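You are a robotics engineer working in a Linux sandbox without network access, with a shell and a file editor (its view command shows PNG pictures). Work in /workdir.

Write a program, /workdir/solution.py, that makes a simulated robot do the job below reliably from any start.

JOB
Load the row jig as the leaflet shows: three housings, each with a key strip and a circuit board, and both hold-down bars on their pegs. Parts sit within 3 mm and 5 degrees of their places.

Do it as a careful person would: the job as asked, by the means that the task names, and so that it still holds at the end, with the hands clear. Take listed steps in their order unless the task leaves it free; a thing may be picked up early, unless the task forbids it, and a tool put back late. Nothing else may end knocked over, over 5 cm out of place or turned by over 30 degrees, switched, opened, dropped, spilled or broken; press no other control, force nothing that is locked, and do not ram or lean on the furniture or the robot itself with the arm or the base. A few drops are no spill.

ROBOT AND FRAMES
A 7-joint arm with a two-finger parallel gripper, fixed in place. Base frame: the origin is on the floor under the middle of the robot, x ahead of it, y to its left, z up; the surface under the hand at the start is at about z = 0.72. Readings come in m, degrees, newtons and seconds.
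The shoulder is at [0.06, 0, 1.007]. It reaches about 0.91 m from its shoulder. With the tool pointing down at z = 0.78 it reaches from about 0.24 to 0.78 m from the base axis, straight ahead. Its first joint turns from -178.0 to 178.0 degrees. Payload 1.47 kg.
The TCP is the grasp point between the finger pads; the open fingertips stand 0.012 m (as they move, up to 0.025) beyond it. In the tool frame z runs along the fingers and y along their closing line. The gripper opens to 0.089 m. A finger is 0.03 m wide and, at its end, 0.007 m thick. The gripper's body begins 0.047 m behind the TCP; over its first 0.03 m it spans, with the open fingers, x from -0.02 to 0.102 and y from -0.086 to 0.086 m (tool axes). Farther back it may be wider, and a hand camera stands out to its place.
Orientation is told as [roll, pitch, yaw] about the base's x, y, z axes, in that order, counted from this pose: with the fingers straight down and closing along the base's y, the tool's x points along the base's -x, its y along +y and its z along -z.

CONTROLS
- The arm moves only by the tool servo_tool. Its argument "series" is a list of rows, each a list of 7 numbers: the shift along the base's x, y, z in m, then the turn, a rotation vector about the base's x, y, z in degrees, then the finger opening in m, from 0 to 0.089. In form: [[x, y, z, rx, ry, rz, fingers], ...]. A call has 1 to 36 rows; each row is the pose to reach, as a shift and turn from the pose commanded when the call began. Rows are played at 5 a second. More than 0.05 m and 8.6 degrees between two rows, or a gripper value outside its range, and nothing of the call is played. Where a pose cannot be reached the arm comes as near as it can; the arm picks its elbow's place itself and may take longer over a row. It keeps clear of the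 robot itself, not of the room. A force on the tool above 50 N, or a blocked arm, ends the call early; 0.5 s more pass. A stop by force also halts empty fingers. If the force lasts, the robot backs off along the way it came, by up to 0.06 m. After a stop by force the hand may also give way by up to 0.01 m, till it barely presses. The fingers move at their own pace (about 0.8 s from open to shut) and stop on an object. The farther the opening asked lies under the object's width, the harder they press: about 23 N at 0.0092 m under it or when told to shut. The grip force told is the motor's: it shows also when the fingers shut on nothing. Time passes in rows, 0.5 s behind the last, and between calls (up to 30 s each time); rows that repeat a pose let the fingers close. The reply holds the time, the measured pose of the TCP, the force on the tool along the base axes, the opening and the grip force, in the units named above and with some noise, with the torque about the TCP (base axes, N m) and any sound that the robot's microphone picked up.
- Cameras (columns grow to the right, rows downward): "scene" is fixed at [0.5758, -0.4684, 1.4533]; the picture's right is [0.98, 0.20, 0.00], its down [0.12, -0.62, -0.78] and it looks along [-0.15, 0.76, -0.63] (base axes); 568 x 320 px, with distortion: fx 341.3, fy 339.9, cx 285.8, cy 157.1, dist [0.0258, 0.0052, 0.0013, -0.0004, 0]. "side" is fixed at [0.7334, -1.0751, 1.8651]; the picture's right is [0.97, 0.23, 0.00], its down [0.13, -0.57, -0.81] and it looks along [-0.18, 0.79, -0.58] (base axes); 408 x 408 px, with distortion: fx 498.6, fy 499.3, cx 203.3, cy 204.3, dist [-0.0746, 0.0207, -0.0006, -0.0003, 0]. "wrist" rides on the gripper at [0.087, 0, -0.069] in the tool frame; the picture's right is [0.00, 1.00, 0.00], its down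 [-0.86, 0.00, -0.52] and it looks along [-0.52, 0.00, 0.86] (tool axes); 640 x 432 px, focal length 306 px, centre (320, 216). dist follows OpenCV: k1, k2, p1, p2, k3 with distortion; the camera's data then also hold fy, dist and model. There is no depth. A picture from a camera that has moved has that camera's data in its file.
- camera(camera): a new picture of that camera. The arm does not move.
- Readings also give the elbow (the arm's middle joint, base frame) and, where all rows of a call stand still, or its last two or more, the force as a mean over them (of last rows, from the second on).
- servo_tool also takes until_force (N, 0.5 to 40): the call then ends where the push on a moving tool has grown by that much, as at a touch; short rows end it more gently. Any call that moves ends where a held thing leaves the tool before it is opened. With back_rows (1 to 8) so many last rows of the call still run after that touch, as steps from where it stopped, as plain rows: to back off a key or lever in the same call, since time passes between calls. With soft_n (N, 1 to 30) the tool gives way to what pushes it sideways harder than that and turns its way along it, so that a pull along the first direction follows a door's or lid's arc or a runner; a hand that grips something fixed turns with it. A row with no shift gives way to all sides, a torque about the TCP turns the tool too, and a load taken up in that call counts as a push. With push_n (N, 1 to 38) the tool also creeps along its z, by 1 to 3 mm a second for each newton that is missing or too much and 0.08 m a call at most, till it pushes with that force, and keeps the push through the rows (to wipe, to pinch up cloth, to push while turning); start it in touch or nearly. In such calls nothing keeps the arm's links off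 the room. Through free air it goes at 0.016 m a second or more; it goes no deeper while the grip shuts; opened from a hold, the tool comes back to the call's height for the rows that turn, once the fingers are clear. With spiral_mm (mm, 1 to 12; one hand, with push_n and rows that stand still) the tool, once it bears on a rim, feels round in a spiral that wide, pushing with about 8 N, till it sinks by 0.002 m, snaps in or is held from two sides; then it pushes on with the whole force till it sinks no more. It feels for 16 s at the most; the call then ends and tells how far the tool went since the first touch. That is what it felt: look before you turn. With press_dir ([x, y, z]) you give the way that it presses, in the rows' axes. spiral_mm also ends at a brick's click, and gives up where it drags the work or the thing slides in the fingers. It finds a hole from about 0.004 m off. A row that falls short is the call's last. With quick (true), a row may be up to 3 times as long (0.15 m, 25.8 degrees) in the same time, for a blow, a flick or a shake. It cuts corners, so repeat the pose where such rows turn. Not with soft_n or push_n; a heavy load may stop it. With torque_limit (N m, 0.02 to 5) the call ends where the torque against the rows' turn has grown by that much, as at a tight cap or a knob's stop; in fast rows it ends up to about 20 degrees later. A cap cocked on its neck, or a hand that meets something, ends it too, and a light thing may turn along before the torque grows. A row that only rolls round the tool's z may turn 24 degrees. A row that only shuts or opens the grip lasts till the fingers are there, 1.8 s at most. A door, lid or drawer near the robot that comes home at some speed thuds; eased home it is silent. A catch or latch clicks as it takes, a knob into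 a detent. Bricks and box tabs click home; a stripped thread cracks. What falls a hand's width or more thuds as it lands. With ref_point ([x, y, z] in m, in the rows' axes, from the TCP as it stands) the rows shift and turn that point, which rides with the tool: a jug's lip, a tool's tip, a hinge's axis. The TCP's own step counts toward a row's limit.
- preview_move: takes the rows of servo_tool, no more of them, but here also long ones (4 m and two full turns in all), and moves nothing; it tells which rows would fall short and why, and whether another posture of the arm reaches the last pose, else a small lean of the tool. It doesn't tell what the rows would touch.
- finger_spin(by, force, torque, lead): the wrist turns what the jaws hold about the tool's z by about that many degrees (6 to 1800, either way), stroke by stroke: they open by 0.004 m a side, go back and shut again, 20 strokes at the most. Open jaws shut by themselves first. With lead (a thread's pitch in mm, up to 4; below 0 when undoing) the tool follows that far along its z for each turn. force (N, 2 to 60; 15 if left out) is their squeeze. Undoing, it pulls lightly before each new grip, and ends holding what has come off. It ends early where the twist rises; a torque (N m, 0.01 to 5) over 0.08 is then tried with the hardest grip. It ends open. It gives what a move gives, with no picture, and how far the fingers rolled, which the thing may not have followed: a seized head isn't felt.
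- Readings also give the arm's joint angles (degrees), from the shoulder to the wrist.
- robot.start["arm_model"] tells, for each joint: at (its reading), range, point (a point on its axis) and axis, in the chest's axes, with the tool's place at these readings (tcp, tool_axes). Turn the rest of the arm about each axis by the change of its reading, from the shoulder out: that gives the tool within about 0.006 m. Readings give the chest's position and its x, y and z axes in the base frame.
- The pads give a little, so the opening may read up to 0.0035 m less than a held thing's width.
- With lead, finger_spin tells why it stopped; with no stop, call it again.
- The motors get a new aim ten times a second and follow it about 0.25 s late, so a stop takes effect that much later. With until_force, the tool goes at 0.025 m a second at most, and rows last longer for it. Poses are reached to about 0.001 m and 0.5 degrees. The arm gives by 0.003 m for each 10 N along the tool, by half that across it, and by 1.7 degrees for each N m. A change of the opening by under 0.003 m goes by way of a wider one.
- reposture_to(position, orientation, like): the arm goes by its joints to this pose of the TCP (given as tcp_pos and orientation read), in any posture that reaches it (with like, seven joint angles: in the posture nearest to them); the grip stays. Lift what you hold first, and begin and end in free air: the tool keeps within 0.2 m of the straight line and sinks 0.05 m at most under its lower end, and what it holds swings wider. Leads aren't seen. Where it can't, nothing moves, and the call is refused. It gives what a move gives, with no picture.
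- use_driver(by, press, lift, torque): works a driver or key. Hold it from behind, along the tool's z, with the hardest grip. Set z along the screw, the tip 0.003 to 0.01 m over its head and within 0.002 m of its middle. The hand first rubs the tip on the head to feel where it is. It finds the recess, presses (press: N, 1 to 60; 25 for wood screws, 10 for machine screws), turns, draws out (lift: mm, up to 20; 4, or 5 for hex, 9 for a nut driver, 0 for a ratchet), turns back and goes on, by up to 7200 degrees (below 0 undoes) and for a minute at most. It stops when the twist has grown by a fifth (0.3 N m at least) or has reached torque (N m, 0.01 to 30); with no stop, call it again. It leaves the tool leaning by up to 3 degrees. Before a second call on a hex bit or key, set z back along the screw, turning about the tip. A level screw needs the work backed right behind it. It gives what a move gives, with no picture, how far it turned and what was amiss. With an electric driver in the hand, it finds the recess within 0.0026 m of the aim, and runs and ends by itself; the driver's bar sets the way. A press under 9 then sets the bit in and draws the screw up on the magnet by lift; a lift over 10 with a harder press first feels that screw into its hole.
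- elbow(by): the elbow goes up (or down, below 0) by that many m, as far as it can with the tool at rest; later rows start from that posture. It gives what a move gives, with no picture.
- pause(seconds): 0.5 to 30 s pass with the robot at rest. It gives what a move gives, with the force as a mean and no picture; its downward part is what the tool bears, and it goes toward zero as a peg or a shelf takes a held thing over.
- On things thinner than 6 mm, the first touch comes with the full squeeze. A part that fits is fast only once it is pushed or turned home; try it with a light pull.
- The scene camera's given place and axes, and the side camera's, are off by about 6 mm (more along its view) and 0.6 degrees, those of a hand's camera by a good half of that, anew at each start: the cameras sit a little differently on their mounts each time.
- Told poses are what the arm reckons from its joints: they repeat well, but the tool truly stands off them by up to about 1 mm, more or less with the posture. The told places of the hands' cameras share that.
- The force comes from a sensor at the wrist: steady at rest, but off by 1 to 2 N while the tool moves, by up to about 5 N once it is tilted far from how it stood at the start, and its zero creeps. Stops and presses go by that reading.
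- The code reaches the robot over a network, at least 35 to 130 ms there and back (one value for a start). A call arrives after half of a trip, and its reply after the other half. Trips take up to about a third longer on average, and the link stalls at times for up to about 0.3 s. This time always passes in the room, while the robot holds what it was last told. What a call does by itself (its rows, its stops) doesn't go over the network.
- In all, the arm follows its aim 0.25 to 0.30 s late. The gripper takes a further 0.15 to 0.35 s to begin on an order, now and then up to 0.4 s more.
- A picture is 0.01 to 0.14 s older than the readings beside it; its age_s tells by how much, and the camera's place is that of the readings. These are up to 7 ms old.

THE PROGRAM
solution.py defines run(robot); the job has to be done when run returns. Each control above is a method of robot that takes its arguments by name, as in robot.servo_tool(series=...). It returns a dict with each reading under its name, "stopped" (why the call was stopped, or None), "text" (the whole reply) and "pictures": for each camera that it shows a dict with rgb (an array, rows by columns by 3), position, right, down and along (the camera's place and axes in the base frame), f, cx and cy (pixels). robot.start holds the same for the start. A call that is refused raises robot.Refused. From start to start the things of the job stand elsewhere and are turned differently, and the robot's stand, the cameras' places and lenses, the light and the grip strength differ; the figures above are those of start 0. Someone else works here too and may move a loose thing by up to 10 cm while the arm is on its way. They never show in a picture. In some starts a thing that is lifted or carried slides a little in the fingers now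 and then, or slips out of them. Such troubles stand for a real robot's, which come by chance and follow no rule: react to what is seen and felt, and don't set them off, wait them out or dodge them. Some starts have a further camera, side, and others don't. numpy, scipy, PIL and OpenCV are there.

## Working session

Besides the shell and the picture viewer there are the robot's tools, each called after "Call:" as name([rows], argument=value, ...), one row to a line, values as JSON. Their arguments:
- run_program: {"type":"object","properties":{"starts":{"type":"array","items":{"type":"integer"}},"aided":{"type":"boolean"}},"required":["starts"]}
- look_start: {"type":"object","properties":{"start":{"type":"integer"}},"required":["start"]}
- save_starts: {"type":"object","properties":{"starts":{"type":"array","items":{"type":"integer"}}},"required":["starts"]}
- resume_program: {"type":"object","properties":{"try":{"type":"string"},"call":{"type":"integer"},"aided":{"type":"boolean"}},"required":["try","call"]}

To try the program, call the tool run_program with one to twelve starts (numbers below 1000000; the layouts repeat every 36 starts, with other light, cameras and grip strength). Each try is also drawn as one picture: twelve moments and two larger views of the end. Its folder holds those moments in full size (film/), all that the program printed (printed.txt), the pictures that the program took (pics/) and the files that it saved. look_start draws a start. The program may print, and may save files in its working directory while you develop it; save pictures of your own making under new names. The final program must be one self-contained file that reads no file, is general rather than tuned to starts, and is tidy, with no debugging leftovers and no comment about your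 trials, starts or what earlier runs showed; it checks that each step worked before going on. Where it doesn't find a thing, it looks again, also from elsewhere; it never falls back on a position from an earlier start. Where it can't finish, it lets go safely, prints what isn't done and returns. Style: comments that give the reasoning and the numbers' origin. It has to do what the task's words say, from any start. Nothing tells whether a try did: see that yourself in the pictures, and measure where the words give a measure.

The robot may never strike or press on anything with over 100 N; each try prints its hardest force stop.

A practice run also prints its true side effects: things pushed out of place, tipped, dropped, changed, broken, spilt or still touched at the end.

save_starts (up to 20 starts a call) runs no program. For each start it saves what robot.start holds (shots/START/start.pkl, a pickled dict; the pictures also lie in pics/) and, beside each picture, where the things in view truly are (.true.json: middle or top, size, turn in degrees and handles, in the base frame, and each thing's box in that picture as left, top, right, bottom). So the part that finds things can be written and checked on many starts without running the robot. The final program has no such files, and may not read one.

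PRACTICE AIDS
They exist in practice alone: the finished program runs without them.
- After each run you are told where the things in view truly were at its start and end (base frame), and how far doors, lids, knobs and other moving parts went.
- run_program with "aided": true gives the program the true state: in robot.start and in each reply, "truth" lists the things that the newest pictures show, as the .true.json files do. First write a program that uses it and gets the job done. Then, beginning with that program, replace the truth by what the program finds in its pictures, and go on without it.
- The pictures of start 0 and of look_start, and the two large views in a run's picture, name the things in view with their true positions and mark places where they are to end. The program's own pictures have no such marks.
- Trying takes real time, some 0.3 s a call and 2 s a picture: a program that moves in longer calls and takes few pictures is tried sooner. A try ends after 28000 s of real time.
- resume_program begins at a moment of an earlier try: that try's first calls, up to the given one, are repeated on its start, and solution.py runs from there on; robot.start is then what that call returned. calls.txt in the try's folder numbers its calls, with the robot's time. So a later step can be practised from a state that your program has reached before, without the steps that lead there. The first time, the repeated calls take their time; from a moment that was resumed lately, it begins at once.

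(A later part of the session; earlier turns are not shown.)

```bash
cd /workdir/dev; cat arm.py; cat inject.py; cat trace.py
```

```text
# ---------------------------------------------------------------- the arm

OPEN = 0.089
SHOULDER = np.array([0.06, 0, 1.007])
ABOVE_ALL = BENCH + 0.12        # the TCP's height at which the fingers pass over a bar on top of the pegs


def azimuth(T):
    return np.arctan2(T[1, 3] - SHOULDER[1], T[0, 3] - SHOULDER[0])


def stretch(T):
    """How far the wrist is from the shoulder, as a share of the straight arm's 0.649 m.
    By the arm's model the wrist lies 0.247 m behind the TCP and 0.076 m beside the tool's axis."""
    flange = T[:3, 3] - 0.247 * T[:3, 2] - SHOULDER
    along = flange @ T[:3, 2]
    return np.hypot(along, np.linalg.norm(flange - along * T[:3, 2]) - 0.076) / 0.649


def roll_joint(T):
    """The last joint's angle for a tool that points down, with the elbow upright."""
    return wrap(azimuth(T) - yaw_of(T))


def raised(T, by):
    return flat(0, 0, by) @ T


def leg(A, B, step):
    """Poses along the straight way from A to B, at most `step` and 8 degrees apart."""
    shift, turn = B[:3, 3] - A[:3, 3], turn_of(B @ inv(A))
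    count = int(max(np.linalg.norm(shift) / step, np.linalg.norm(turn) / (8 * DEG))) + 1
    return [pose(A[:3, 3] + share * shift, share * turn) @ pose(turn=turn_of(A))
            for share in np.arange(1, count + 1) / count]


def halfway(A, B):
    """The middle between two tool poses, turning the way on which the last joint stays in its range."""
    turn = wrap(azimuth(B) - azimuth(A)) - (roll_joint(B) - roll_joint(A))
    return pose((A[:3, 3] + B[:3, 3]) / 2, (0, 0, turn / 2)) @ pose(turn=turn_of(A))


def eye_pose(point, heading, height, slant):
    """The tool pose at which the camera sees the point from `height` away, leaning by `slant`
    toward `heading`. The tool's x points that way too; at a slant of 31 degrees the tool is upright."""
    camera = (flat(*point, heading) @ pose(turn=(0, slant, 0)) @ flat(0, 0, height, -np.pi / 2)
              @ pose(turn=(np.pi, 0, 0)))
    return camera @ inv(MOUNT)


class Arm:
    """Moves the tool to poses in the base frame, and keeps the newest readings."""

    def __init__(self, robot):
        self.robot = robot
        self.grip = OPEN
        self.fix, self.gain = np.eye(4), np.ones(3)
        self.note(robot.start)

    def note(self, reply):
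        self.tool = pose(reply['tcp_pos'], Rotation.from_euler('xyz', reply['orientation'], True).as_rotvec()) @ DOWN
        self.earlier = self.tool
        self.opening = reply['opening']
        self.joints = np.array(reply['joint angles'])
        self.stopped = reply['stopped']

    def move(self, *targets, grip=None, step=0.04, hold=2, **options):
        """Goes along straight legs, `step` a row, and tells whether it got there.
        Rows count from the measured pose, so a lag of the joints behind their aim cancels."""
        self.grip = self.grip if grip is None else float(np.clip(grip, 0, OPEN))
        path = [self.tool]
        for target in targets:
            path += leg(path[-1], target, step)
        while len(path) > 1:
            start, part, path = path[0], path[1:34], path[33:]
            part += [part[-1]] * (hold if len(path) < 2 else 0)
            rows = [[*(T[:3, 3] - start[:3, 3]), *(turn_of(T @ inv(start)) / DEG), self.grip] for T in part]
            self.note(self.robot.servo_tool(series=np.array(rows).tolist(), **options))
            if self.stopped:
                # Fingers take about three rows to close on what has slipped out, which is when the arm stops.
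                row = np.argmin([np.abs(T - self.tool).max() for T in part])
                self.earlier = part[max(0, row - 3)]
                return False
        return apart(self.tool, targets[-1])[0] < 5 * MM

    def settle(self, T, points, within):
        """Nudges the tool until these points of it are within so much, sideways, of where T has them.
        Each move misses by a few tenths of a millimetre of its own, so only a share of the miss is made up."""
        for _ in range(10):
            if np.linalg.norm((apply(self.tool, points) - apply(T, points))[:, :2], axis=1).max() < within:
                break
            miss = inv(self.tool) @ T
            self.move(self.tool @ pose(0.7 * miss[:3, 3], 0.7 * turn_of(miss)))

    def fingers(self, opening):
        self.move(self.tool, grip=opening, hold=0)

    def swing(self, T):
        """Goes through free air by the joints, into the posture with the elbow upright."""
        like = [azimuth(T) / DEG, 0, 0, 110, 0, 70, roll_joint(T) / DEG]
        orientation = Rotation.from_matrix((T @ inv(DOWN))[:3, :3]).as_euler('xyz', True)
        self.note(self.robot.reposture_to(position=T[:3, 3].tolist(), orientation=orientation.tolist(),
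                                          like=np.array(like).tolist()))
        self.note(self.robot.pause(seconds=0.5))

    def travel(self, T, grip=OPEN):
        """Takes the empty hand up, across above everything on the bench, and down to T."""
        start, end = (raised(P, max(0, ABOVE_ALL - P[2, 3])) for P in (self.tool, T))
        if start[2, 3] > self.tool[2, 3] + 0.02:
            self.move(start, hold=0)
        if abs(self.joints[2]) > 30:        # the elbow has wandered off to one side
            self.note(self.robot.elbow(by=0.2))
        upright = abs(self.joints[2]) < 55 and abs(self.joints[6] * DEG - roll_joint(self.tool)) < 90 * DEG
        if upright and self.move(halfway(start, end), end, T, grip=grip):
            return True
        # The arm has wound itself up. A swing may stray and sink, so it is made above the leaflet's stand.
        start, end = (raised(P, max(0, BENCH + 0.33 - P[2, 3])) for P in (self.tool, end))
        self.move(start, grip=grip, hold=0)
        try:
            self.swing(end)
        except self.robot.Refused:
            return self.move(halfway(start, end), end, T)
        return self.move(T)

    def look(self):
        return View(self.robot.camera(camera='wrist')['pictures']['wrist'], self.opening, self.fix, self.gain)

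# ======== dev fault injection: parts fall during a carry ========
_rng = np.random.default_rng()
_drop = [None]; _drops = {}
_carry = Job.carry
def _carry2(self, part, goal):
    name = self.next_seat().name
    n, p = DROPS.get(part.kind.name, (0, 0))
    if _drops.get(name, 0) < n and _rng.random() < p and apart(part.pose, goal)[0] > 0.03:
        _drops[name] = _drops.get(name, 0) + 1; _drop[0] = self.width
    try: _carry(self, part, goal)
    finally: _drop[0] = None
Job.carry = _carry2
def _servo(self, **k):
    _calls[0] += 1
    if _drop[0] is None: return self._r.servo_tool(**k)
    w, _drop[0] = _drop[0], None
    rows = [list(r) for r in k['series']]; at = int(_rng.integers(1, max(2, len(rows) - 2))); g = rows[0][6]
    rows = (rows + [rows[-1]] * 3)[:at + 3]
    rows = [r[:6] + [min(OPEN, w + 0.005) if i >= at else g] for i, r in enumerate(rows)]
    self._r.servo_tool(series=rows)
    r = self._r.servo_tool(series=[[0] * 6 + [g]])
    r['stopped'] = f'INJECTED: left the tool in row {at} of {len(k["series"])}'
    return r
_R.servo_tool = _servo
_leaflet = leaflet
def leaflet(): return _leaflet()[:SEATS]


# ======== dev tracing ========
import builtins, pickle, time as _time
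_calls = [0]
_job = [None]
def log(*a):
    with open('log.txt', 'a') as f: f.write('[%d] ' % _calls[0] + ' '.join(map(str, a)) + '\n')
def print(*a):
    log('PRINT', *a)
def show(T):
    return ' '.join('%.1f' % v for v in np.r_[T[:3,3]*1000, Rotation.from_matrix(T[:3,:3]).as_euler('xyz',degrees=True)])
def loc(T):
    j = _job[0].jig
    return '(' + show(T if j is None else inv(j) @ T) + ')'
def wrapm(cls, name, before=None, after=None):
    f = getattr(cls, name)
    def g(self, *a, **k):
        t = _time.process_time()
        if before: before(self, *a, **k)
        r = f(self, *a, **k)
        if after: after(self, r, _time.process_time() - t, *a, **k)
        return r
    setattr(cls, name, g)
_last = [None]
def _note(self, r, t, reply):
    _last[0] = reply
    if reply['stopped']: log('    STOP', reply['stopped'][:70], 'F', reply['contact_force'], 'g', reply['opening'], 'J', reply['joint angles'])
wrapm(Arm, 'note', after=_note)
class _R:
    def __init__(self, r): self._r = r; self.start = r.start; self.Refused = r.Refused
    def __getattr__(self, n):
        f = getattr(self._r, n)
        def g(**k):
            _calls[0] += 1
            r = f(**k)
            if n == 'elbow': log('    elbow J3', _last[0]['joint angles'][2], '->', r['joint angles'][2], r['stopped'])
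            if n == 'camera':
                _pics.append(dict(call=_calls[0], opening=_job[0].arm.opening, truth=r.get('truth')))
            return r
        return g
_pics = []
def _state(self):
    return dict(jig=self.jig, fix=self.arm.fix, gain=self.arm.gain, parts=[(p.kind.name, p.pose, p.seat, p.doubt) for p in self.parts],
                homes=[(k.name, T) for k, T in self.homes], held=self.held, width=self.width, call=_calls[0], npic=len(_pics))
_states = []
wrapm(Arm, 'swing', before=lambda s, T: log('    swing', 'J', s.joints.tolist()))
wrapm(Job, 'find_jig', after=lambda s, r, t: log('jig', r, r and show(s.jig), 'fix', show(s.arm.fix), s.arm.gain.round(2), 'cpu %.1f' % t))
def _scan0(s, kind, views, centre, half, heights, count):
    _states.append(dict(_state(s), what='scan', kind=kind.name, n=len(views), centre=centre, half=half, heights=heights))
def _scan(s, r, t, kind, views, centre, *a):
    log('  scan', kind.name, 'cpu %.1f' % t, [loc(p.pose) for p in s.parts if p.kind is kind and not p.seat])
wrapm(Job, 'scan', _scan0, _scan)
_refit = refit
_verbose = [False]
def refit(shape, guess, views, slack, good, tries):
    f = _refit(shape, guess, views, slack, good, tries)
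    _sc.append(([k.name.split()[-1] for k in KINDS if k.shape is shape][0:1] or ['?'], f))
    if _verbose[0]: log('      fit %.2f seen %.2f' % (f.score, f.seen), loc(f.pose), 'd', show(inv(guess) @ f.pose))
    return f
def _on(*a, **k): _verbose[0] = True
def _off(*a, **k): _verbose[0] = False
for _n in ('recheck', 'pick'): wrapm(Job, _n, _on)
wrapm(Job, 'scan', _off)
wrapm(Job, 'recheck', before=lambda s, p: log('  recheck', p.kind.name, loc(p.pose)))
wrapm(Job, 'inspect', before=_off)
_sc=[]
def _insp(s, r, t, *a):
    log('  inspect', ' '.join('%s%s:%.2f/%.1f' % (k[0][0:2], show(inv(s.jig) @ f.pose).split()[1], f.score, f.seen) for k, f in _sc), 'LOST' * any(p.seat is None and p in s._seated for p in s.parts))
wrapm(Job, 'inspect', lambda s, *a: (_sc.clear(), setattr(s, '_seated', [p for p in s.parts if p.seat])), _insp)
wrapm(Job, 'sweep', before=lambda s, k, repeat: log('sweep', repeat > 0))
def _fill0(s, seat, near):
    log('FILL', seat.name, 't', _last[0]['time_s']); _states.append(dict(_state(s), what='fill', seat=seat.name))
wrapm(Job, 'fill', _fill0, lambda s, r, t, seat, near: s.part_in(seat.name) and log('DONE', seat.name, show(inv(s.place_of(seat)) @ s.part_in(seat.name).pose)))
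def _pick0(s, p, place): _states.append(dict(_state(s), what='pick'))
wrapm(Job, 'pick', _pick0)
wrapm(Job, 'choose_grip', after=lambda s, r, t, p, place: log('  grip', loc(p.pose), tuple(r[0])[:5], show(r[1] @ DOWN), 'short %.1f' % (r[2] * 1000), 'stretch %.3f' % stretch(p.pose @ r[1])))
def _watch0(s, p): _verbose[0] = False; s._h = s.held
def _watch(s, r, t, p): log('    watch', bool(r), loc(p.pose), 'slide', show(inv(s._h) @ s.held), 'g', s.arm.opening, 'J3,7', s.arm.joints[[2, 6]].tolist())
wrapm(Job, 'watch', _watch0, _watch)
wrapm(Job, 'put', after=lambda s, r, t, p, seat: log('  put', r, show(inv(s.place_of(seat)) @ p.pose)))
wrapm(Job, 'lay_aside', before=lambda s, p: log('  LAY ASIDE'))
wrapm(Job, 'rub_home', before=lambda s, p, seat: (_on(), log('  RUB', show(inv(s.place_of(seat)) @ p.pose))))
_run = run
def run(robot):
    init = Job.__init__
    def i(self, r): init(self, r); _job[0] = self
    Job.__init__ = i
    try:
        _run(_R(robot))
    finally:
        log('end t', _last[0]['time_s'], 'cpu %.0f' % _time.process_time())
        builtins.print([l for l in open('log.txt') if 'PRINT' in l][-1:])
        pickle.dump(dict(states=_states, pics=_pics, end=_state(_job[0])), open('trace.pkl', 'wb'))
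```

```bash
cd /workdir/dev; sed -n 1,300p job.py
```

```text
# ---------------------------------------------------------------- the parts and their places

# A way to take a part, in its frame and in mm: where the fingertips go, the heading of the tool's x,
# the width between the pads, the gap a side on the way down, by how much the tips may end too high,
# and how much this grip is disliked.
Grip = namedtuple('Grip', 'x y z yaw width gap spare cost')

# lies: the usual height of its origin when loose; half: half its length and width; alike: looks the same when turned
# by 180 degrees; sure, good: scores from which a fit is believed, and is not bettered by trying on;
# entry: from how high above its place it can first touch the jig; off: how far from its place it may be measured
# and still count as seated: the job's 3 mm, less 1 mm for the error of measuring; aim: where it is put, from its place.
Kind = namedtuple('Kind', 'name shape grips lies half alike sure good entry off aim', defaults=[2 * MM, np.eye(4)])

JIG = jig_shape()
HOUSING = Kind('housing', housing_shape(),
               # Beyond 55 mm from the middle the fingers would meet the nest's guides.
               [Grip(x, 0, 3, 0, 69.5, 6, 8, abs(x) / 30) for x in (0, -25, 25, -50, 50)],
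               lies=0, half=(0.125, 0.034), alike=False, sure=0.55, good=0.7, entry=0.022,
               off=5 * MM)      # its nest leaves it 1.2 mm of play, and outside the nest it lies 15 mm too high
STRIP = Kind('key strip', strip_shape(),
             [Grip(x, 0, 1.5, 0, 16, 4.5, 4.5, abs(x) / 30) for x in (0, -15, 15, -30, 30, -45, 45, -58, 58)],
             lies=0.011, half=(0.0656, 0.008), alike=True, sure=0.6, good=0.8, entry=0.004)
BOARD = Kind('circuit board', board_shape(),
             # By its edges; by the connectors only where the fingers have no room beside it.
             [Grip(x, 0, -7, 0, 59, 4, 3, abs(x) / 10) for x in (0, -12, 12, -25, 25)]
             + [Grip(49.5, -4, 1, np.pi / 2, 7, 5, 2.5, 6)],
             lies=0.017, half=(0.0735, 0.029), alike=False, sure=0.45, good=0.7, entry=0.008,
             aim=mm(-0.6, 0.5, 0))      # away from the ribs on the housing's front wall and beside its right post
BAR = Kind('hold-down bar', bar_shape(), [Grip(0, 0, 11.5, 0, 18, 11, 8, 0)],
           lies=0, half=(0.143, 0.008), alike=True, sure=0.7, good=0.8, entry=0.027)
KINDS = [HOUSING, STRIP, BOARD, BAR]

# A part's place: in the frame of the jig, or of the housing in the seat `base`.
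Seat = namedtuple('Seat', 'name kind base offset')


def leaflet():
    """The places in the leaflet's order: housings, strips, boards, bars."""
    rows = {'front': -88, 'middle': 0, 'back': 88}
    seats = [Seat(f'{row} housing', HOUSING, None, mm(0, y, 10.2)) for row, y in rows.items()]
    seats += [Seat(f'{row} key strip', STRIP, f'{row} housing', mm(0, 21.2, 3.5)) for row in rows]
    seats += [Seat(f'{row} circuit board', BOARD, f'{row} housing', mm(0, 1.4, 16)) for row in rows]
    return seats + [Seat(f'{side} hold-down bar', BAR, None, mm(x, -0.8, 31.2) @ flat(0, 0, 0, np.pi / 2))
                    for side, x in (('left', -93.5), ('right', 93.5))]


class Part:
    """A part as last seen. It is in `doubt` once something may have moved it."""

    def __init__(self, kind, T):
        self.kind, self.pose = kind, T
        self.seat = None
        self.doubt = False

    def face(self, T):
        """Counts a part that looks the same both ways as pointing the way of T."""
        if self.kind.alike and self.pose[:3, 0] @ T[:3, 0] < 0:
            self.pose = self.pose @ flat(0, 0, 0, np.pi)

    def is_at(self, T):
        """Whether a part of this kind at T would have to be this very one."""
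        D = inv(self.pose) @ T
        return abs(D[0, 3]) < 1.5 * self.kind.half[0] and abs(D[1, 3]) < 7 * MM and abs(D[2, 3]) < 10 * MM

    def corners(self):
        return np.array([(*(np.array(self.kind.half) * signs), 0) for signs in product((-1, 1), repeat=2)])


def hand(grip, flip, pitch, roll):
    """The tool's pose in the part's frame. A leaning hand is raised so that its lowest corner keeps the depth."""
    rise = 15 * abs(np.sin(pitch)) + grip.width / 2 * abs(np.sin(roll))
    return (mm(grip.x, grip.y, grip.z + rise) @ flat(0, 0, 0, grip.yaw + flip * np.pi) @ pose(turn=(roll, 0, 0))
            @ pose(turn=(0, pitch, 0)) @ flat(0, 0, tip_length(grip.width * MM), np.pi) @ DOWN)


class Mishap(Exception):
    """A step did not work; the part has to be looked for and taken anew."""


# ---------------------------------------------------------------- the job

# How a part may lie after a fall, and how it may sit in the fingers without and with a slide.
FALLEN = np.array([8 * MM, 8 * MM, 10 * MM, 14 * DEG, 10 * DEG, 5 * DEG])
FIRM = np.array([0.4 * MM, 0.7 * MM, 0.4 * MM, 0.7 * DEG, 0.5 * DEG, 0.7 * DEG])
SLID = np.array([6 * MM, 1 * MM, 5 * MM, 2 * DEG, 6 * DEG, 1 * DEG])
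# The arm's own error from one posture to another is up to 1 mm.
KNOWN = np.array([0.6 * MM, 0.6 * MM, 0.4 * MM, 0.1 * DEG, 0.1 * DEG, 0.15 * DEG])
# A fallen part may lie on the bench, on the tray, in a housing or on top of one.
HEIGHTS = np.array([2, 14, 26, 38]) * MM


class Job:
    def __init__(self, robot):
        self.robot = robot
        self.arm = Arm(robot)
        self.seats = leaflet()
        self.jig = None
        self.parts = []
        self.homes = []         # (kind, pose) where parts lay at first: free places, once these are gone
        self.failed = []        # tool poses of grips that did not work
        self.held = None        # the pose, in the tool frame, of the part in the fingers
        self.width = 0
        self.touched = False    # whether the hand has been at work since the last look over the whole jig

    def things(self, but=()):
        return [(JIG, self.jig)] + [(p.kind.shape, p.pose) for p in self.parts if p not in but]

    def part_in(self, name):
        return next((p for p in self.parts if p.seat == name), None)

    def next_seat(self):
        return next((seat for seat in self.seats if not self.part_in(seat.name)), None)

    def place_of(self, seat):
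        if seat.base is None:
            return self.jig @ seat.offset
        # A housing lies flat on the jig; only its play in the nest is taken from the pictures, at its rim.
        T = inv(self.jig) @ self.part_in(seat.base).pose @ mm(0, 0, 20)
        return self.jig @ flat(T[0, 3], T[1, 3], 10.2 * MM, yaw_of(T)) @ seat.offset

    def sits(self, part, seat):
        """Tilt is judged by the corners' heights, since the roll of a narrow part is hard to see."""
        place, off = self.place_of(seat), part.kind.off
        part.face(place)
        miss = inv(place) @ part.pose
        return (np.hypot(*miss[:2, 3]) < off and abs(yaw_of(miss)) < 3.5 * DEG and miss[2, 2] > 0
                and apply(miss, part.corners())[:, 2].max() < off and miss[2, 3] > -off - 1 * MM)

    # ------------------------------------------------------------ looking

    def find_jig(self):
        """Finds the jig, and from five views of it the hand camera's mounting error and colour cast."""
        arm = self.arm
        guesses = [T for name, picture in self.robot.start['pictures'].items() if name != 'wrist'
                   for _, T in search(JIG, [View(picture)], flat(0.2, 0, BENCH), (0.6, 0.8),
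                                      np.arange(0, 90, 3) * DEG, 6 * MM, 1)]
        # Failing these, the hand camera goes round the bench within the arm's reach.
        guesses += [flat(0, 0, BENCH, a * DEG) @ flat(0.5, 0, 0) for a in (0, 25, -25, 50, -50, 75, -75)]
        for guess in guesses:
            if not arm.travel(eye_pose(guess[:3, 3], azimuth(guess), 0.34, 12 * DEG)):
                continue
            views = [arm.look()]
            T = search(JIG, views, flat(*guess[:3, 3]), (0.15, 0.15), np.arange(0, 180, 2) * DEG, 3 * MM, 1)[0][1]
            best = max((fit(JIG, T @ flat(0, 0, 0, k * np.pi / 2), views, LOOSE, FAR) for k in range(4)),
                       key=lambda f: f.score)
            if best.score < 0.55:
                continue
            T = flat(*best.pose[:2, 3], BENCH, yaw_of(best.pose))
            # Opposite views tell the camera's shift from the jig's; two side by side tell its roll from the jig's yaw.
            for turn, along, height, slant in ((0, 0, 0.23, 31), (90, 0.15, 0.28, 8), (90, -0.15, 0.28, 8),
                                               (180, 0, 0.23, 31)):
                arm.travel(eye_pose(apply(T, (along, 0, 0)), yaw_of(T) + turn * DEG, height, slant * DEG))
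                views.append(arm.look())
            best = fit(JIG, T, views, LYING, ((12, ROUGH),) + FAR, mount=True)
            if best.score > 0.65:
                self.jig = best.pose
                arm.fix = inv(views[0].told) @ views[0].camera
                plate = apply(self.jig, np.array(list(product(range(-50, 51, 10), range(-50, 101, 10), [10]))) * MM)
                arm.gain = 170 / np.median(sample(views[0].rgb, views[0].project(plate)[None])[0], 0)
                return True
        return False

    def look_at(self, T, height, shifts):
        """Pictures of a place from `height` above, the camera shifted by (along, across) the jig's rows."""
        u, v, _ = (inv(self.jig) @ T)[:3, 3]
        point = self.jig @ flat(u, min(v, 0.09), 0.015)      # no nearer to the leaflet behind the jig
        # Heading along the rows, the picture's wide side spans the bench; heading outward reaches farthest.
        headings = sorted(yaw_of(self.jig) + np.array([0, np.pi]), key=lambda h: abs(wrap(h - yaw_of(self.arm.tool))))
        options = [[flat(*self.jig[:3, :2] @ shift) @ eye_pose(point[:3, 3], heading, height, slant * DEG)
                    for shift in shifts]
                   for heading in headings + [azimuth(point)] for slant in (10, 20, 0, 30, -15)]
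        poses = min(options, key=lambda poses: sum(
            max(0, abs(stretch(P) - 0.65) - 0.3) + max(0, abs(roll_joint(P)) - 2.2) for P in poses))
        views = []
        for P in poses:
            self.arm.travel(P)
            views.append(self.arm.look())
        # Where the jig is in sight, it shows by how much the arm is off in this posture.
        seen = fit(JIG, self.jig, masked(views, self.things()[1:]), 2 * KNOWN, NEAR)
        if seen.score > 0.6 and seen.seen > 0.3 * len(views):
            for view in views:
                view.camera = self.jig @ inv(seen.pose) @ view.camera
        return views

    def look_round(self, T, height=0.22):
        """Three views from the corners of a triangle, which give heights and tilts too."""
        return self.look_at(T, height, np.array([(0.055, -0.03), (0, 0.05), (-0.055, -0.03)]))

    def scan(self, kind, views, centre, half_size, heights, count):
        """Replaces what is known of the loose parts of a kind in this region by what the views show."""
        region = flat(*centre[:2, 3], BENCH, yaw_of(self.jig))
        self.parts = [p for p in self.parts if p.kind is not kind or p.seat
                      or (np.abs((inv(region) @ p.pose)[:2, 3]) > half_size).any()]
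        yaws = np.arange(0, 360 if kind is BOARD else 180, 2) * DEG
        rough = sorted((hit for z in heights
                        for hit in search(kind.shape, views, raised(region, z), half_size, yaws, 2 * MM, count)),
                       key=lambda hit: -hit[0])
        views = masked(views, self.things(but=[p for p in self.parts if p.doubt or p.kind is kind]))
        fits = []
        for score, T in rough:
            known = [p for p in self.parts if p.kind is kind] + [Part(kind, f.pose) for f in fits if f.score >= kind.good]
            if score < 0.2 or any(p.is_at(T) for p in known):
                continue
            ways = [T, T @ flat(0, 0, 0, np.pi)] if kind is HOUSING else [T]
            best = max((refit(kind.shape, way, views, LOOSE, kind.good, 1) for way in ways), key=lambda f: f.score)
            if best.score < kind.good and score > 0.3:
                best = max([best] + [refit(kind.shape, way, views, FALLEN, kind.good, 6) for way in ways],
                           key=lambda f: f.score)
            fits.append(best)
        for f in sorted(fits, key=lambda f: -f.score):
            if (f.score >= kind.sure and f.seen > 0.6 and tilt_of(f.pose) < 50 * DEG
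                    and has_colour(kind.shape, f.pose, views)
                    and not any(p.kind is kind and p.is_at(f.pose) for p in self.parts)):
                self.parts.append(Part(kind, f.pose))

    def sweep(self, kinds, repeat):
        """Looks along the whole bench, to both sides of the jig. A repeated sweep is more thorough,
        and looks from other places."""
        stations = np.arange(-0.42, 0.5, 0.18) + 0.06 * (0, 0, -1, 1)[repeat]
        if (inv(self.jig) @ self.arm.tool)[0, 3] > 0:
            stations = stations[::-1]
        views = [view for u in stations for view in self.look_at(
            self.jig @ flat(u, 0, 0), 0.32, np.array([(0, -0.05), (0, 0.1)] if repeat else [(0, 0.02)]))]
        for kind in kinds:
            self.scan(kind, views, self.jig @ flat(0, 0.06, 0), (0.64, 0.32), HEIGHTS if repeat else [kind.lies],
                      12 if repeat else 7)

    def recheck(self, part):
        """Measures a part where it should be; if it is not there, searches the surroundings."""
        views = self.look_round(part.pose)
        found = refit(part.kind.shape, part.pose, masked(views, self.things(but=[part])), LOOSE, part.kind.good, 3)
        if found.score >= part.kind.good:
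            part.pose, part.doubt = found.pose, False
        else:
            self.scan(part.kind, views, part.pose, (0.15, 0.15), HEIGHTS, 5)
        self.inspect(views, part.pose, 0.06)

    def nearest(self, kind, T):
        """The loose part of this kind that lies nearest to T, as just seen; None if there is none to be found."""
        repeat = 0
        while True:
            loose = [p for p in self.parts if p.kind is kind and not p.seat]
            part = min(loose, key=lambda p: apart(p.pose, T)[0], default=None)
            if part and part.doubt:
                self.recheck(part)
            elif part or repeat == 3:
                return part
            else:
                repeat += 1
                self.sweep([kind], repeat)

    def inspect(self, views, centre, radius):
        """Looks whether the seated parts within this radius still sit."""
        for seat in self.seats:
            part = self.part_in(seat.name)
            if not part or apart(part.pose, centre)[0] > radius or part.kind is STRIP and any(
                    p.kind is BOARD and apart(p.pose, part.pose)[0] < 0.05 for p in self.parts):
                continue        # a board hides the strip under it
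            if seat.base is None or self.part_in(seat.base):
                found = refit(part.kind.shape, part.pose, masked(views, self.things(but=[part])), LOOSE,
                              part.kind.good, 2)
                if found.seen < 0.4 * len(views):
                    continue
                if found.score >= part.kind.sure:
                    part.pose = found.pose
                    if self.sits(part, seat):
                        continue
            part.seat, part.doubt = None, True

    # ------------------------------------------------------------ taking

    def choose_grip(self, part, place):
        """The grip that has room and is within reach, both where the part lies and at its place."""
        relief = Relief(self.jig, self.things(but=[part]))
        route = [raised(P, 0.04) for P in self.route(part, place)]
        options = []
        for grip, flip, pitch, roll in product(part.kind.grips, (0, 1), (0, -10, -20, -30, 10, 20, 30), (0, -5, 5)):
            G = hand(grip, flip, pitch * DEG, roll * DEG)
            take, leave = part.pose @ G, place @ G
            shut, wide = grip.width * MM, (grip.width + 2 * grip.gap) * MM
            short = max(0, relief.depth(take, np.vstack([finger_points(shut), finger_points(wide), BODY])) + 0.5 * MM)
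            body = apply(inv(self.jig) @ take, BODY)
            cost = grip.cost + abs(pitch) / 8 + abs(roll) / 2 + 3 * short / (grip.spare * MM)
            cost += 20 * (short > grip.spare * MM) + 50 * (body[:, 2].min() < 0.042)
            cost += 40 * max(0, body[:, 1].max() - 0.2)                     # the leaflet
            cost += max(0, relief.depth(leave, finger_points(shut))) / (4 * MM)
            cost += max(0, G[:3, 3] @ G[:3, 0]) / 0.02                      # the camera belongs over the longer end
            # What cannot be brought all the way is set down and taken anew, so the taking counts most.
            for weight, poses in ((2, [take, raised(take, 0.05)]), (1, [leave] + [P @ G for P in route])):
                reach, twist = np.max([(stretch(T), abs(roll_joint(T))) for T in poses], 0)
                cost += weight * (150 * max(0, reach - 0.95) + 30 * (reach > 0.992))
                cost += weight * max(0, twist - 115 * DEG) / (20 * DEG)
            cost += sum(3 for T in self.failed if np.abs(T - take).max() < 0.02 and apart(T, take)[0] < 6 * MM)
            options.append((cost, grip, G, min(short, grip.spare * MM)))
        return min(options, key=lambda option: option[0])[1:]

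    def pick(self, part, place):
        arm, kind = self.arm, part.kind
```

```bash
cd /workdir/dev; sed -n 300,600p job.py; cat pics.py; cat drops.py; cat state.py; ls /workdir /workdir/tries 2>/dev/null | head -30
```

```text
        arm, kind = self.arm, part.kind
        grip, G, short = self.choose_grip(part, place)
        wide = (grip.width + 2 * grip.gap) * MM

        def above(height):
            return part.pose @ flat(0, 0, height) @ G

        # The part may have been moved meanwhile, so it is measured once more from right above.
        arrived = arm.travel(raised(above(0.015), 0.04), wide)
        found = refit(kind.shape, part.pose, masked([arm.look()], self.things(but=[part])), LYING, kind.good, 2)
        part.doubt = True
        if found.score < kind.sure:
            raise Mishap('it is not where it was')
        part.pose = found.pose
        self.failed.append(above(0))
        clear = (grip.spare + 8) * MM
        if not (arrived and arm.move(above(clear), until_force=5)):
            raise Mishap('the hand does not get to it')
        arm.settle(above(clear), finger_points(wide), 1.2 * MM)
        arm.move(above(short), step=3 * MM, until_force=3)
        short = (inv(part.pose) @ arm.tool)[2, 3] - G[2, 3]
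        if short > (grip.spare + 0.5) * MM:
            raise Mishap('the fingers meet something')
        # 12 mm under the width gives the full grip force.
        arm.fingers((grip.width - 12) * MM)
        if abs(arm.opening - grip.width * MM) > 3.5 * MM:
            arm.fingers(wide)
            raise Mishap('the fingers did not close on it')
        # Closing centres the part between the pads; along them it stays where it was seen.
        miss = (inv(arm.tool) @ above(0))[:3, 3] * (1, 0, 1)
        self.held, self.width = pose(miss) @ inv(G), arm.opening
        taken = arm.tool
        self.hold(part, raised(taken, 0.02), step=0.01)
        if not self.watch(part):
            self.hold(part, taken, until_force=3)
            self.let_go()
            raise Mishap('it does not sit right in the fingers')
        self.failed.pop()

    def hold(self, part, *targets, **options):
        """A move with a part in the fingers, which close further if it is gone."""
        arrived = self.arm.move(*targets, **options)
        self.check_hold(part)
        return arrived

    def check_hold(self, part):
        part.pose = self.arm.tool @ self.held
        if self.arm.opening < self.width - 3.5 * MM:
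            part.pose, self.held = self.arm.earlier @ self.held, None
            raise Mishap('it slipped out of the fingers')

    def watch(self, part):
        """Measures how the part sits in the fingers; gives the view, or None if it isn't made out."""
        kind, view = part.kind, self.arm.look()
        self.check_hold(part)
        guess = view.tool @ self.held
        found = fit(kind.shape, guess, [view], FIRM, NEAR)
        slid = refit(kind.shape, guess, [view], SLID, kind.good, 0 if found.score >= kind.good else 16)
        if slid.score > found.score + 0.06:
            found = slid
        if found.score < kind.sure:
            return None
        self.held, part.pose = inv(view.tool) @ found.pose, found.pose
        return view

    def let_go(self):
        """Eases the grip first, or the pads would flick a light part round as they spring back.
        Opens by just 3 mm a side, since the fingers stand close to other things, and rises clear."""
        self.arm.fingers(self.width - 3 * MM)
        self.arm.fingers(self.width + 6 * MM)
        self.held = None
        self.arm.move(raised(self.arm.tool, 0.035), step=0.015, hold=0)

    # ------------------------------------------------------------ carrying and placing

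    def route(self, part, goal):
        """The corners of the part's way, at the bench's height. It first goes across to the goal's row
        and then along it, and so passes over no other row."""
        start, end = inv(self.jig) @ part.pose, inv(self.jig) @ goal
        (u, v), (u_end, v_end) = start[:2, 3], end[:2, 3]
        corners = [(u, v, start)]
        far = abs(u - u_end) > 0.06
        u = np.clip(u, -0.33, 0.33) if far else u
        if apart(start, end)[1] > 30 * DEG:
            # A wide turn is made level with the jig's middle, away from the leaflet and the robot.
            corners += [(u, 0, start), (u, 0, end)]
        if far:
            row = v_end - 0.02 * (part.kind is STRIP)       # a strip that slips should land inside its housing
            corners += [(u, row, end), (u_end, row, end)]
        return [self.jig @ pose((x, y, 0), turn_of(like)) for x, y, like in corners + [(u_end, v_end, end)]]

    def carry(self, part, goal):
        """Brings the part over the goal, just high enough, so that nothing comes to harm if it slips."""
        corners = self.route(part, goal)
        way = [corners[0] @ inv(self.held)]
        for P in corners[1:]:
            T = P @ inv(self.held)
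            if apart(way[-1], T)[1] > 30 * DEG:     # the turn is made about the part's middle
                middle = halfway(way[-1], T)
                way.append(flat(*(P - middle @ self.held)[:3, 3]) @ middle)
            way.append(T)
        relief = Relief(self.jig, self.things(but=[part]), margin=3)
        points = np.vstack([apply(self.held, faces(part.kind.shape.boxes, 5 * MM)), finger_points(self.width), BODY])
        needed = max(relief.depth(T, points) for A, B in zip(way, way[1:]) for T in leg(A, B, 4 * MM))
        # The parts' rest, which isn't in the relief, is 15 mm high; 8 mm allow for a slide in the fingers.
        height = max(needed + 8 * MM, 0.027, goal[2, 3] - self.jig[2, 3] + part.kind.entry)
        way = [raised(T, height) for T in way]
        # Slowly with a strip, which would tumble if it fell at speed.
        if not self.hold(part, *way, step=0.015 if part.kind is STRIP else 0.03):
            raise Mishap('the way is blocked')

    def release_pose(self, part, place):
        """Where the part is to be let go. The fingers that hold a strip or a board stand over the housing's
        rim; it is brought down until they almost touch, and falls level for the last centimetre or so."""
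        depth = Relief(self.jig, self.things(but=[part])).depth(place @ inv(self.held), finger_points(self.width))
        return raised(place, depth + 2 * MM if depth > 3 * MM else 0)

    def seen_place(self, seat, view):
        """The seat's place as this one picture has it. Where the part is measured in the same picture,
        the errors of arm and camera cancel."""
        base = self.part_in(seat.base) if seat.base else None
        known = self.place_of(seat) @ inv(seat.offset)
        others = [(p.kind.shape, p.pose) for p in self.parts if p is not base]
        seen = fit(base.kind.shape if base else JIG, known, masked([view], others), KNOWN * (2, 2, 1, 1, 1, 2), NEAR)
        return (seen.pose if seen.score > 0.5 else known) @ seat.offset

    def put(self, part, seat):
        """Lines the carried part up over its place and lowers it. Tells whether it got there."""
        arm, kind = self.arm, part.kind
        blocked = 0
        for tries in range(16):
            view = self.watch(part)
            if not view:
                return False
            place = self.seen_place(seat, view) @ kind.aim
            goal = self.release_pose(part, place)
            hangs = goal[2, 3] > place[2, 3]
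            down, corners = goal @ inv(self.held), apply(self.held, part.corners())
            if tilt_of(down @ DOWN) > 40 * DEG:
                return False
            miss = apply(view.tool, corners) - apply(down, corners)
            aside, high = np.linalg.norm(miss[:, :2], axis=1).max(), miss[:, 2]
            # A strip's keys have 0.6 mm of play. Where the arm doesn't manage that, more and more has to do.
            play = (0.5 + 0.1 * tries) * MM
            # What is 10 mm into guides or onto pegs finds the rest of its way.
            if aside < (play if hangs else 2 * MM) and high.max() < max(2.5 * MM, kind.entry - 10 * MM):
                return True
            if (aside < (2 * MM if hangs else play + 0.5 * MM) and high.max() < kind.entry + 2.5 * MM
                    and (high.min() > kind.entry - 2.5 * MM or hangs and not arm.stopped)):
                if blocked == 4:
                    return False
                if not self.hold(part, raised(down, 0 if hangs else -1 * MM), step=3 * MM, until_force=4):
                    blocked += 1
                elif hangs:
                    arm.settle(down, corners, 0.35 * MM)
            else:
                if high.min() < kind.entry - 3 * MM:
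                    self.hold(part, raised(arm.tool, kind.entry - high.min()), step=0.01, hold=0)
                self.hold(part, raised(down, kind.entry), step=0.01, until_force=5)
                arm.settle(raised(down, kind.entry), corners, (1 if hangs else 0.6) * MM)
        return False

    def rub_home(self, part, seat):
        """A strip whose keys have caught on the rims of their holes lies too close to the wall to be gripped.
        Dragged sideways it would only roll; rubbed lengthwise with the shut fingers, it yields to the least
        sideways push. So it is first brought level and then over the holes."""
        arm, place = self.arm, self.place_of(seat)
        G = min((hand(Grip(*[0] * 8), flip, 0, 0) for flip in (0, 1)), key=lambda G: abs(roll_joint(place @ G)))
        _, y, z = apply(inv(place) @ part.pose, (0, 0, 8.7 * MM))
        room = (-5.5 * MM, 2.5 * MM)        # for the fingers' 14 mm between the display's frame and the wall
        top = place @ flat(0, np.clip(y - 1 * MM, *room), z) @ G
        if not arm.travel(raised(top, 0.02), 0):
            raise Mishap('the hand does not get to it')
        arm.settle(raised(top, 0.02), finger_points(0), 0.7 * MM)
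        arm.move(raised(top, -3 * MM), step=2 * MM, until_force=2)
        for _ in range(6):
            arm.move(arm.tool, hold=4, push_n=4)
            view = arm.look()
            found = refit(STRIP.shape, part.pose, [view], FALLEN, 0.9, 12)
            _, y, z = (inv(place) @ arm.tool @ inv(G))[:3, 3]
            if found.score < STRIP.sure or z > 0.019:
                break
            part.pose = found.pose
            miss = inv(self.seen_place(seat, view)) @ part.pose
            if miss[2, 3] < 1.5 * MM:
                break
            roll = turn_of(miss)[0]
            push = np.sign(roll) * 2.5 * MM if abs(roll) > 6 * DEG else -miss[1, 3] - np.sign(miss[1, 3]) * 1 * MM
            # The bosses, 10.9 mm high, leave the fingers 5 mm to either side.
            stroke = (12 if z > 12.2 * MM else 3) * MM
            arm.move(*[place @ flat(x, np.clip(y + share * push, *room), z) @ G
                       for x, share in ((stroke, 0.3), (-stroke, 0.9), (0, 1))], step=3 * MM)
        arm.move(raised(arm.tool, 0.035), step=0.015, hold=0)

    def lay_aside(self, part):
        """Sets the part down on a free place where one of its kind lay, to be taken anew."""
        homes = [T for kind, T in self.homes if kind is part.kind]
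        relief = Relief(self.jig, self.things(but=[part]), margin=5)
        points = faces(part.kind.shape.boxes, 5 * MM)
        home = min(homes, key=lambda T: 20 * max(0, relief.depth(T, points)) + apart(T, part.pose)[0]
                   + 10 * max(0, stretch(T @ inv(self.held)) - 0.97), default=part.pose)
        if part.pose[:3, 0] @ home[:3, 0] < 0:
            home = home @ flat(0, 0, 0, np.pi)
        self.carry(part, home)
        self.hold(part, home @ inv(self.held), step=4 * MM, until_force=3)
        self.let_go()

    # ------------------------------------------------------------ the whole

    def bring(self, part, seat):
        place = self.place_of(seat)
        miss = apply(inv(place) @ part.pose, part.corners()) - part.corners()
        if part.kind is STRIP and (np.abs(miss) < (0.012, 0.009, 0.012)).all():
            return self.rub_home(part, seat)
        self.pick(part, place)
        self.carry(part, self.release_pose(part, place))
        if self.put(part, seat):
            self.let_go()
            part.pose = place
        else:
            self.lay_aside(part)

    def fill(self, seat, near):
        """One attempt at a seat, with the loose part that lies nearest to `near`. A part counts as seated only
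        once new pictures show it there. Gives where the part was left, or None if there is none."""
        part = self.nearest(seat.kind, near)
        if part is None or self.next_seat() is not seat:
            return part and part.pose
        if self.sits(part, seat):
            part.seat = seat.name
            return part.pose
        self.touched = True
        try:
            self.bring(part, seat)
        except Mishap as mishap:
            print(f'{seat.name}: {mishap}')
            self.set_down()
        part.doubt = True
        return part.pose

    def set_down(self):
        """Lowers whatever is still in the fingers until it bears, and lets go."""
        if self.held is not None:
            self.arm.move(raised(self.arm.tool, BENCH - (self.arm.tool @ self.held)[2, 3]), step=4 * MM, until_force=3)
            self.let_go()

    def load(self):
        """Fills the seats in order, looking over the jig after each of the leaflet's steps."""
        self.sweep([HOUSING, STRIP, BOARD, BAR], repeat=0)
        self.homes = [(p.kind, p.pose) for p in self.parts]
        attempts = {seat.name: [] for seat in self.seats}
        while seat := self.next_seat():
            left_at = attempts[seat.name]
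            left_at.append(self.fill(seat, left_at[-1] if left_at else self.place_of(seat)))
            if self.part_in(seat.name):
                if self.touched and all(self.part_in(s.name) for s in self.seats if s.kind is seat.kind):
                    self.touched = False
                    self.inspect(self.look_round(self.jig, 0.25), self.jig, 0.2)
            elif left_at[-1] is None or len(left_at) > 15:
                break


def run(robot):
    job = Job(robot)
    try:
        if job.find_jig():
            job.load()
        else:
            print('The jig was not found.')
    except robot.Refused as refusal:
        print(f'The robot refused a move: {refusal}')
    job.set_down()
    job.arm.move(raised(job.arm.tool, max(0, ABOVE_ALL + 0.08 - job.arm.tool[2, 3])))
    missing = [seat.name for seat in job.seats if not job.part_in(seat.name)]
    print(f'Not in place: {", ".join(missing)}.' if missing else 'The jig is loaded.')
# helpers: the views of a traced run
import glob,pickle,sys
sys.path.insert(0,'/workdir/dev')
exec(open('/workdir/dev/core.py').read()+open('/workdir/dev/arm.py').read()+open('/workdir/dev/job.py').read())
import geo
np.set_printoptions(suppress=True,linewidth=200)
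def show(T): return np.r_[T[:3,3]*1000, Rotation.from_matrix(T[:3,:3]).as_euler('xyz',degrees=True)].round(1)
class Run:
    def __init__(s,name):
        s.d=glob.glob(f'/workdir/runs/{name}')[0]; s.t=pickle.load(open(s.d+'/trace.pkl','rb'))
        s.files=[f[:-4] for f in sorted(glob.glob(s.d+'/pics/*_wrist.png'),key=lambda f:int(f.split('/')[-1].split('_')[0]))]
        s.files=s.files[len(s.files)-len(s.t['pics']):]
        s.calls=[p['call'] for p in s.t['pics']]; e=s.t['end']; s.J,s.fix,s.gain=e['jig'],e['fix'],e['gain']
    def index(s,call): return max(i for i,c in enumerate(s.calls) if c<=call)
    def view(s,i): return View(geo.load(s.files[i]),s.t['pics'][i]['opening'],s.fix,s.gain)
    def views(s,call,n=1): i=s.index(call); return [s.view(k) for k in range(i-n+1,i+1)]
def draw(view, items, scale=2, gain=1.0):
    im=np.clip(view.rgb*gain,0,255).astype(np.uint8)[...,::-1]
    im=cv2.resize(im,None,fx=scale,fy=scale,interpolation=cv2.INTER_CUBIC)
    for shape,T in items:
        pts,normal,found,clear,_=match_edges(shape,T,view,1.5,FINE)
        for p,n,f,c in zip(view.project(apply(T,pts)),normal,found,clear):
            ok=c>0.3 and np.linalg.norm(p-f)<1
            q=(p+0.5)*scale-0.5; t=np.array([-n[1],n[0]])*2.5
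            cv2.line(im,tuple(np.int32((q-t)*16)),tuple(np.int32((q+t)*16)),(0,255,255) if ok else (255,0,255),1,cv2.LINE_AA,4)
    return im
def crop(view,P,half=110,scale=2.2,gain=1.4,items=()):
    im=draw(view,items,scale,gain); u,v=(view.project(np.array(P)[None])[0]*scale).astype(int); h=int(half*scale)
    im=cv2.copyMakeBorder(im,h,h,h,h,0); u=np.clip(u,0,im.shape[1]-2*h); v=np.clip(v,0,im.shape[0]-2*h)
    return im[v:v+2*h,u:u+2*h].copy()
def sheet(ims,cols,out='/workdir/view/a.png'):
    ims=list(ims)
    while len(ims)%cols: ims.append(ims[0]*0)
    cv2.imwrite(out,np.vstack([np.hstack(ims[i:i+cols]) for i in range(0,len(ims),cols)]))
if __name__=='__main__':
    # pics.py run:call[:u,v] ...
    ims=[]
    for a in sys.argv[1:]:
        a=a.split(':'); r=Run(a[0]); v=r.views(int(a[1]))[0]
        im=crop(v,apply(r.J,np.array([*map(float,a[2].split(',')),20])*MM)) if len(a)>2 else draw(v,[],0.8,1.25)
        cv2.putText(im,':'.join(a[:2]),(5,15),0,0.5,(0,255,255),1); ims.append(im)
    sheet(ims,min(3,len(ims)))
# drops.py RUN [all]: one line per fall: where it was gripped next, and what went wrong until it was carried again
import glob,re,sys,collections
short={'the fingers meet something':'M','the fingers did not close on it':'C','the hand does not get to it':'H','it is not where it was':'N','it does not sit right in the fingers':'W','the way is blocked':'B'}
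for f in sorted(glob.glob(f'/workdir/runs/{sys.argv[1]}_start*/log.txt')):
    L=open(f).read().split('\n'); out=[]; cur=None; seat=''; n=0
    for l in L:
        c=l.split(']')[0][1:]
        if 'FILL' in l: seat=' '.join(l.split()[2:-2])
        if 'left the tool' in l or 'slipped' in l and not (cur and cur[0]==c): cur=[c,seat,'',''] ; out.append(cur); n+=1; continue
        if 'DONE' in l: cur=None; continue
        ev=''
        for k,v in short.items():
            if k in l: ev=v
        for k,v in (('sweep True','S'),('LAY','L'),('RUB','r'),('LOST','X'),('RESCUE','R'),('TURN','T'),('NUDGE','U')):
            if k in l: ev=v
        if ev and not cur: cur=[c,seat,'(no fall)','']; out.append(cur)
        if cur and not cur[2] and '  grip (' in l: cur[2]=l[l.index('('):l.index(')')+1]
        if cur: cur[3]+=ev
    print('==',f.split('/')[3],n,'falls;',L[-3][:90],L[-2])
    for o in out:
        if len(o[3].replace('r',''))>=(1 if len(sys.argv)>2 else 2) or 'S' in o[3]: print('  ',*o)
# usage: state.py run call -> prints a python snippet that rebuilds the job at that call
import sys,pickle,numpy as np
t=pickle.load(open(f'/workdir/runs/{sys.argv[1]}/trace.pkl','rb')); call=int(sys.argv[2])
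s=[s for s in t['states']+[t['end']] if s['call']<=call][-1]
L=lambda T:'np.array(%s)'%np.round(T,7).tolist()
print(f'''
# state at call {s['call']} ({s.get('what')})
def restore(robot):
    job = Job(robot); K = {{k.name: k for k in KINDS}}
    job.jig = {L(s['jig'])}; job.arm.fix = {L(s['fix'])}; job.arm.gain = {L(s['gain'])}
    job.homes = [{', '.join('(K[%r], %s)'%(k,L(T)) for k,T in s['homes'])}]
    job.arm.grip = job.arm.opening''')
for k,T,seat,doubt in s['parts']:
    print(f"    p = Part(K[{k!r}], {L(T)}); p.seat, p.doubt = {seat!r}, {doubt}; job.parts.append(p)")
print('    return job')
/workdir:
__pycache__
dev
pics
runs
shots
solution.py
start0
view
```

```bash
cd /workdir/dev; python3 drops.py 032 all; ls /workdir/runs | tail -12; ls /workdir/runs/032_start53; ls /workdir/runs/032_start53/film
```

```text
== 032_start51 17 falls; [840] PRINT Not in place: right hold-down bar. [840] end t 1339.0 cpu 95
   122 back housing (-127.9 88.4 25.8 0.6 7.4 0.9) B
   417 back circuit board (253.6 94.6 15.6 -2.8 0.1 0.1) C
   578 right hold-down bar (no fall) SCCCCCCCCCCCCCCCC
== 032_start53 18 falls; [840] PRINT Not in place: left hold-down bar, right hold-down bar. [840] end t 1322.8 cpu 191
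   117 middle housing (-193.4 0.5 18.7 0.7 -8.7 -0.4) B
   391 front circuit board (41.7 -88.5 33.3 20.5 1.8 -1.4) L
   523 back circuit board (260.0 87.9 16.7 -5.0 -0.4 -0.5) CMMCCCC
   747 left hold-down bar (368.9 4.2 7.5 23.4 -1.7 91.0) NSSS
== 032_start54 12 falls; [705] PRINT Not in place: back circuit board, left hold-down bar, right hold-down bar. [705] end t 1069.4 cpu 46
   33 front housing (-188.7 -87.9 19.0 0.4 -8.7 -0.4) B
   52 front housing (-152.7 -88.8 24.0 0.4 -11.5 0.3) B
   104 middle housing (-153.9 -0.4 23.9 0.6 -11.2 -0.3) B
   339 front circuit board (204.2 -89.3 23.9 9.2 3.3 1.4) CCCC
   530 back circuit board (221.9 90.6 15.8 -3.3 -0.5 -0.5) CMMMMMCMMMMMMMM
== 032_start56 18 falls; [1134] PRINT Not in place: right hold-down bar. [1134] end t 1851.0 cpu 162
   95 middle housing (-156.9 1.0 24.0 0.5 -10.5 -0.1) B
   778 middle circuit board (33.4 -0.9 34.7 3.6 1.9 -1.7) C
   1049 right hold-down bar (no fall) SSS
== 032_start58 20 falls; [684] PRINT Not in place: right hold-down bar. [684] end t 1108.5 cpu 153
   101 middle housing (no fall) N
   607 right hold-down bar (no fall) SSS
030_start59
030_start60
030_start61
031_start53
031_start54
031_start56
031_start58
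032_start51
032_start53
032_start54
032_start56
032_start58
calls.txt
film
film.png
log.txt
pics
printed.txt
solution.py
trace.pkl
00_0s.png
01_41s.png
02_98s.png
03_138s.png
04_200s.png
05_312s.png
06_443s.png
07_676s.png
08_796s.png
09_933s.png
10_1152s.png
11_1323s.png
```

```bash
cd /workdir/dev; for s in 53 56 58 51 54; do echo == $s; tail -n 14 ../runs/032_start$s/log.txt | cut -c1-170; done
```

```text
== 53
[763]   scan hold-down bar cpu 6.1 []
[763]   inspect  
[763] sweep True
[786]     elbow J3 57.1 -> 48.2 None
[788]   scan hold-down bar cpu 33.5 []
[788] sweep True
[789]     elbow J3 38.8 -> 28.8 None
[792]     elbow J3 42.6 -> 42.6 None
[795]     elbow J3 33.6 -> 22.1 None
[815]   scan hold-down bar cpu 33.1 []
[815] sweep True
[839]   scan hold-down bar cpu 38.0 []
[840] PRINT Not in place: left hold-down bar, right hold-down bar.
[840] end t 1322.8 cpu 191
== 56
[1078]   scan hold-down bar cpu 27.0 []
[1078] sweep True
[1079]     elbow J3 -42.3 -> -32.9 None
[1082]     elbow J3 -41.0 -> -41.0 None
[1085]     elbow J3 -34.1 -> -34.2 None
[1105]   scan hold-down bar cpu 27.3 []
[1105] sweep True
[1114]     elbow J3 -38.5 -> -38.5 None
[1117]     elbow J3 -39.5 -> -26.1 None
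[1120]     elbow J3 -32.6 -> -32.6 None
[1123]     elbow J3 -43.8 -> -25.7 None
[1133]   scan hold-down bar cpu 29.8 []
[1134] PRINT Not in place: right hold-down bar.
[1134] end t 1851.0 cpu 162
== 58
[607] DONE left hold-down bar 0.3 -0.3 -1.3 -0.8 -0.1 0.1
[607] FILL right hold-down bar t 926.1
[607] sweep True
[622]     elbow J3 -37.8 -> -17.4 None
[632]   scan hold-down bar cpu 25.3 []
[632] sweep True
[645]     elbow J3 35.4 -> 35.4 None
[648]     elbow J3 44.7 -> 7.5 None
[657]     elbow J3 31.3 -> 31.3 None
[659]   scan hold-down bar cpu 25.9 []
[659] sweep True
[683]   scan hold-down bar cpu 31.6 []
[684] PRINT Not in place: right hold-down bar.
[684] end t 1108.5 cpu 153
== 51
[816]   grip (-72.3 1.7 35.6 34.3 -0.1 89.5) (0, 0, 11.5, 0, 18) -12.5 0.0 40.7 0.0 30.0 180.0 short 1.7 stretch 0.381
[818]       fit 0.86 seen 0.62 (-72.0 1.6 35.4 34.3 -0.1 89.5) d -0.2 -0.3 0.0 -0.0 -0.0 -0.0
[822] PRINT right hold-down bar: the fingers did not close on it
[822] FILL right hold-down bar t 1307.6
[822]   recheck hold-down bar (-72.0 1.6 35.4 34.3 -0.1 89.5)
[824]     elbow J3 -99.2 -> -135.1 None
[825]     swing J [144.1, 10.7, -121.1, 121.4, -119.6, -58.9, 137.9]
[833]       fit 0.87 seen 2.62 (-72.3 1.6 35.6 34.5 -0.2 89.5) d 0.1 0.3 0.0 0.2 -0.0 0.0
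[833]   inspect ba-0.5:0.88/2.4 
[833]   grip (-72.3 1.6 35.6 34.5 -0.2 89.5) (0, 0, 11.5, 0, 18) -4.3 0.0 38.7 0.0 10.0 180.0 short 1.8 stretch 0.495
[835]       fit 0.83 seen 0.69 (-72.2 1.4 35.6 34.5 -0.1 89.4) d -0.2 -0.0 0.0 -0.0 -0.0 -0.0
[839] PRINT right hold-down bar: the fingers did not close on it
[840] PRINT Not in place: right hold-down bar.
[840] end t 1339.0 cpu 95
== 54
[689]   grip (222.8 87.1 14.8 -0.3 -1.7 1.3) (0, 0, -7, 0, 59) 3.7 0.0 16.3 0.0 -10.0 180.0 short 0.0 stretch 0.846
[691]       fit 0.92 seen 1.00 (222.8 87.4 14.9 -0.3 -1.6 1.3) d -0.0 0.3 0.1 0.0 0.0 -0.0
[693]     STOP stopped in row 5: the force on the tool changed by as much as was aske F [-0.4, -0.5, 0.3] g 0.0673 J [27.2, 45.0, -5.1, 87.2, 14.3, 52.4, 58.1]
[693] PRINT back circuit board: the fingers meet something
[693] FILL back circuit board t 1048.9
[693]   recheck circuit board (222.8 87.4 14.9 -0.3 -1.6 1.3)
[700]       fit 0.82 seen 3.00 (222.8 87.3 14.3 -0.1 -1.4 1.3) d -0.0 -0.1 -0.7 0.2 0.3 0.0
[700]   inspect  
[700]   grip (222.8 87.3 14.3 -0.1 -1.4 1.3) (0, 0, -7, 0, 59) -3.7 0.0 16.3 0.0 -10.0 -0.0 short 0.0 stretch 0.798
[702]       fit 0.86 seen 0.99 (222.2 87.2 14.5 -0.1 -1.3 1.3) d -0.6 -0.1 0.3 -0.0 0.0 -0.0
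[704]     STOP stopped in row 5: the force on the tool changed by as much as was aske F [-0.7, 0.6, 0.4] g 0.0673 J [13.1, 42.8, 19.1, 95.3, -34.3, 45.5, -84.6]
[704] PRINT back circuit board: the fingers meet something
[705] PRINT Not in place: back circuit board, left hold-down bar, right hold-down bar.
[705] end t 1069.4 cpu 46
```

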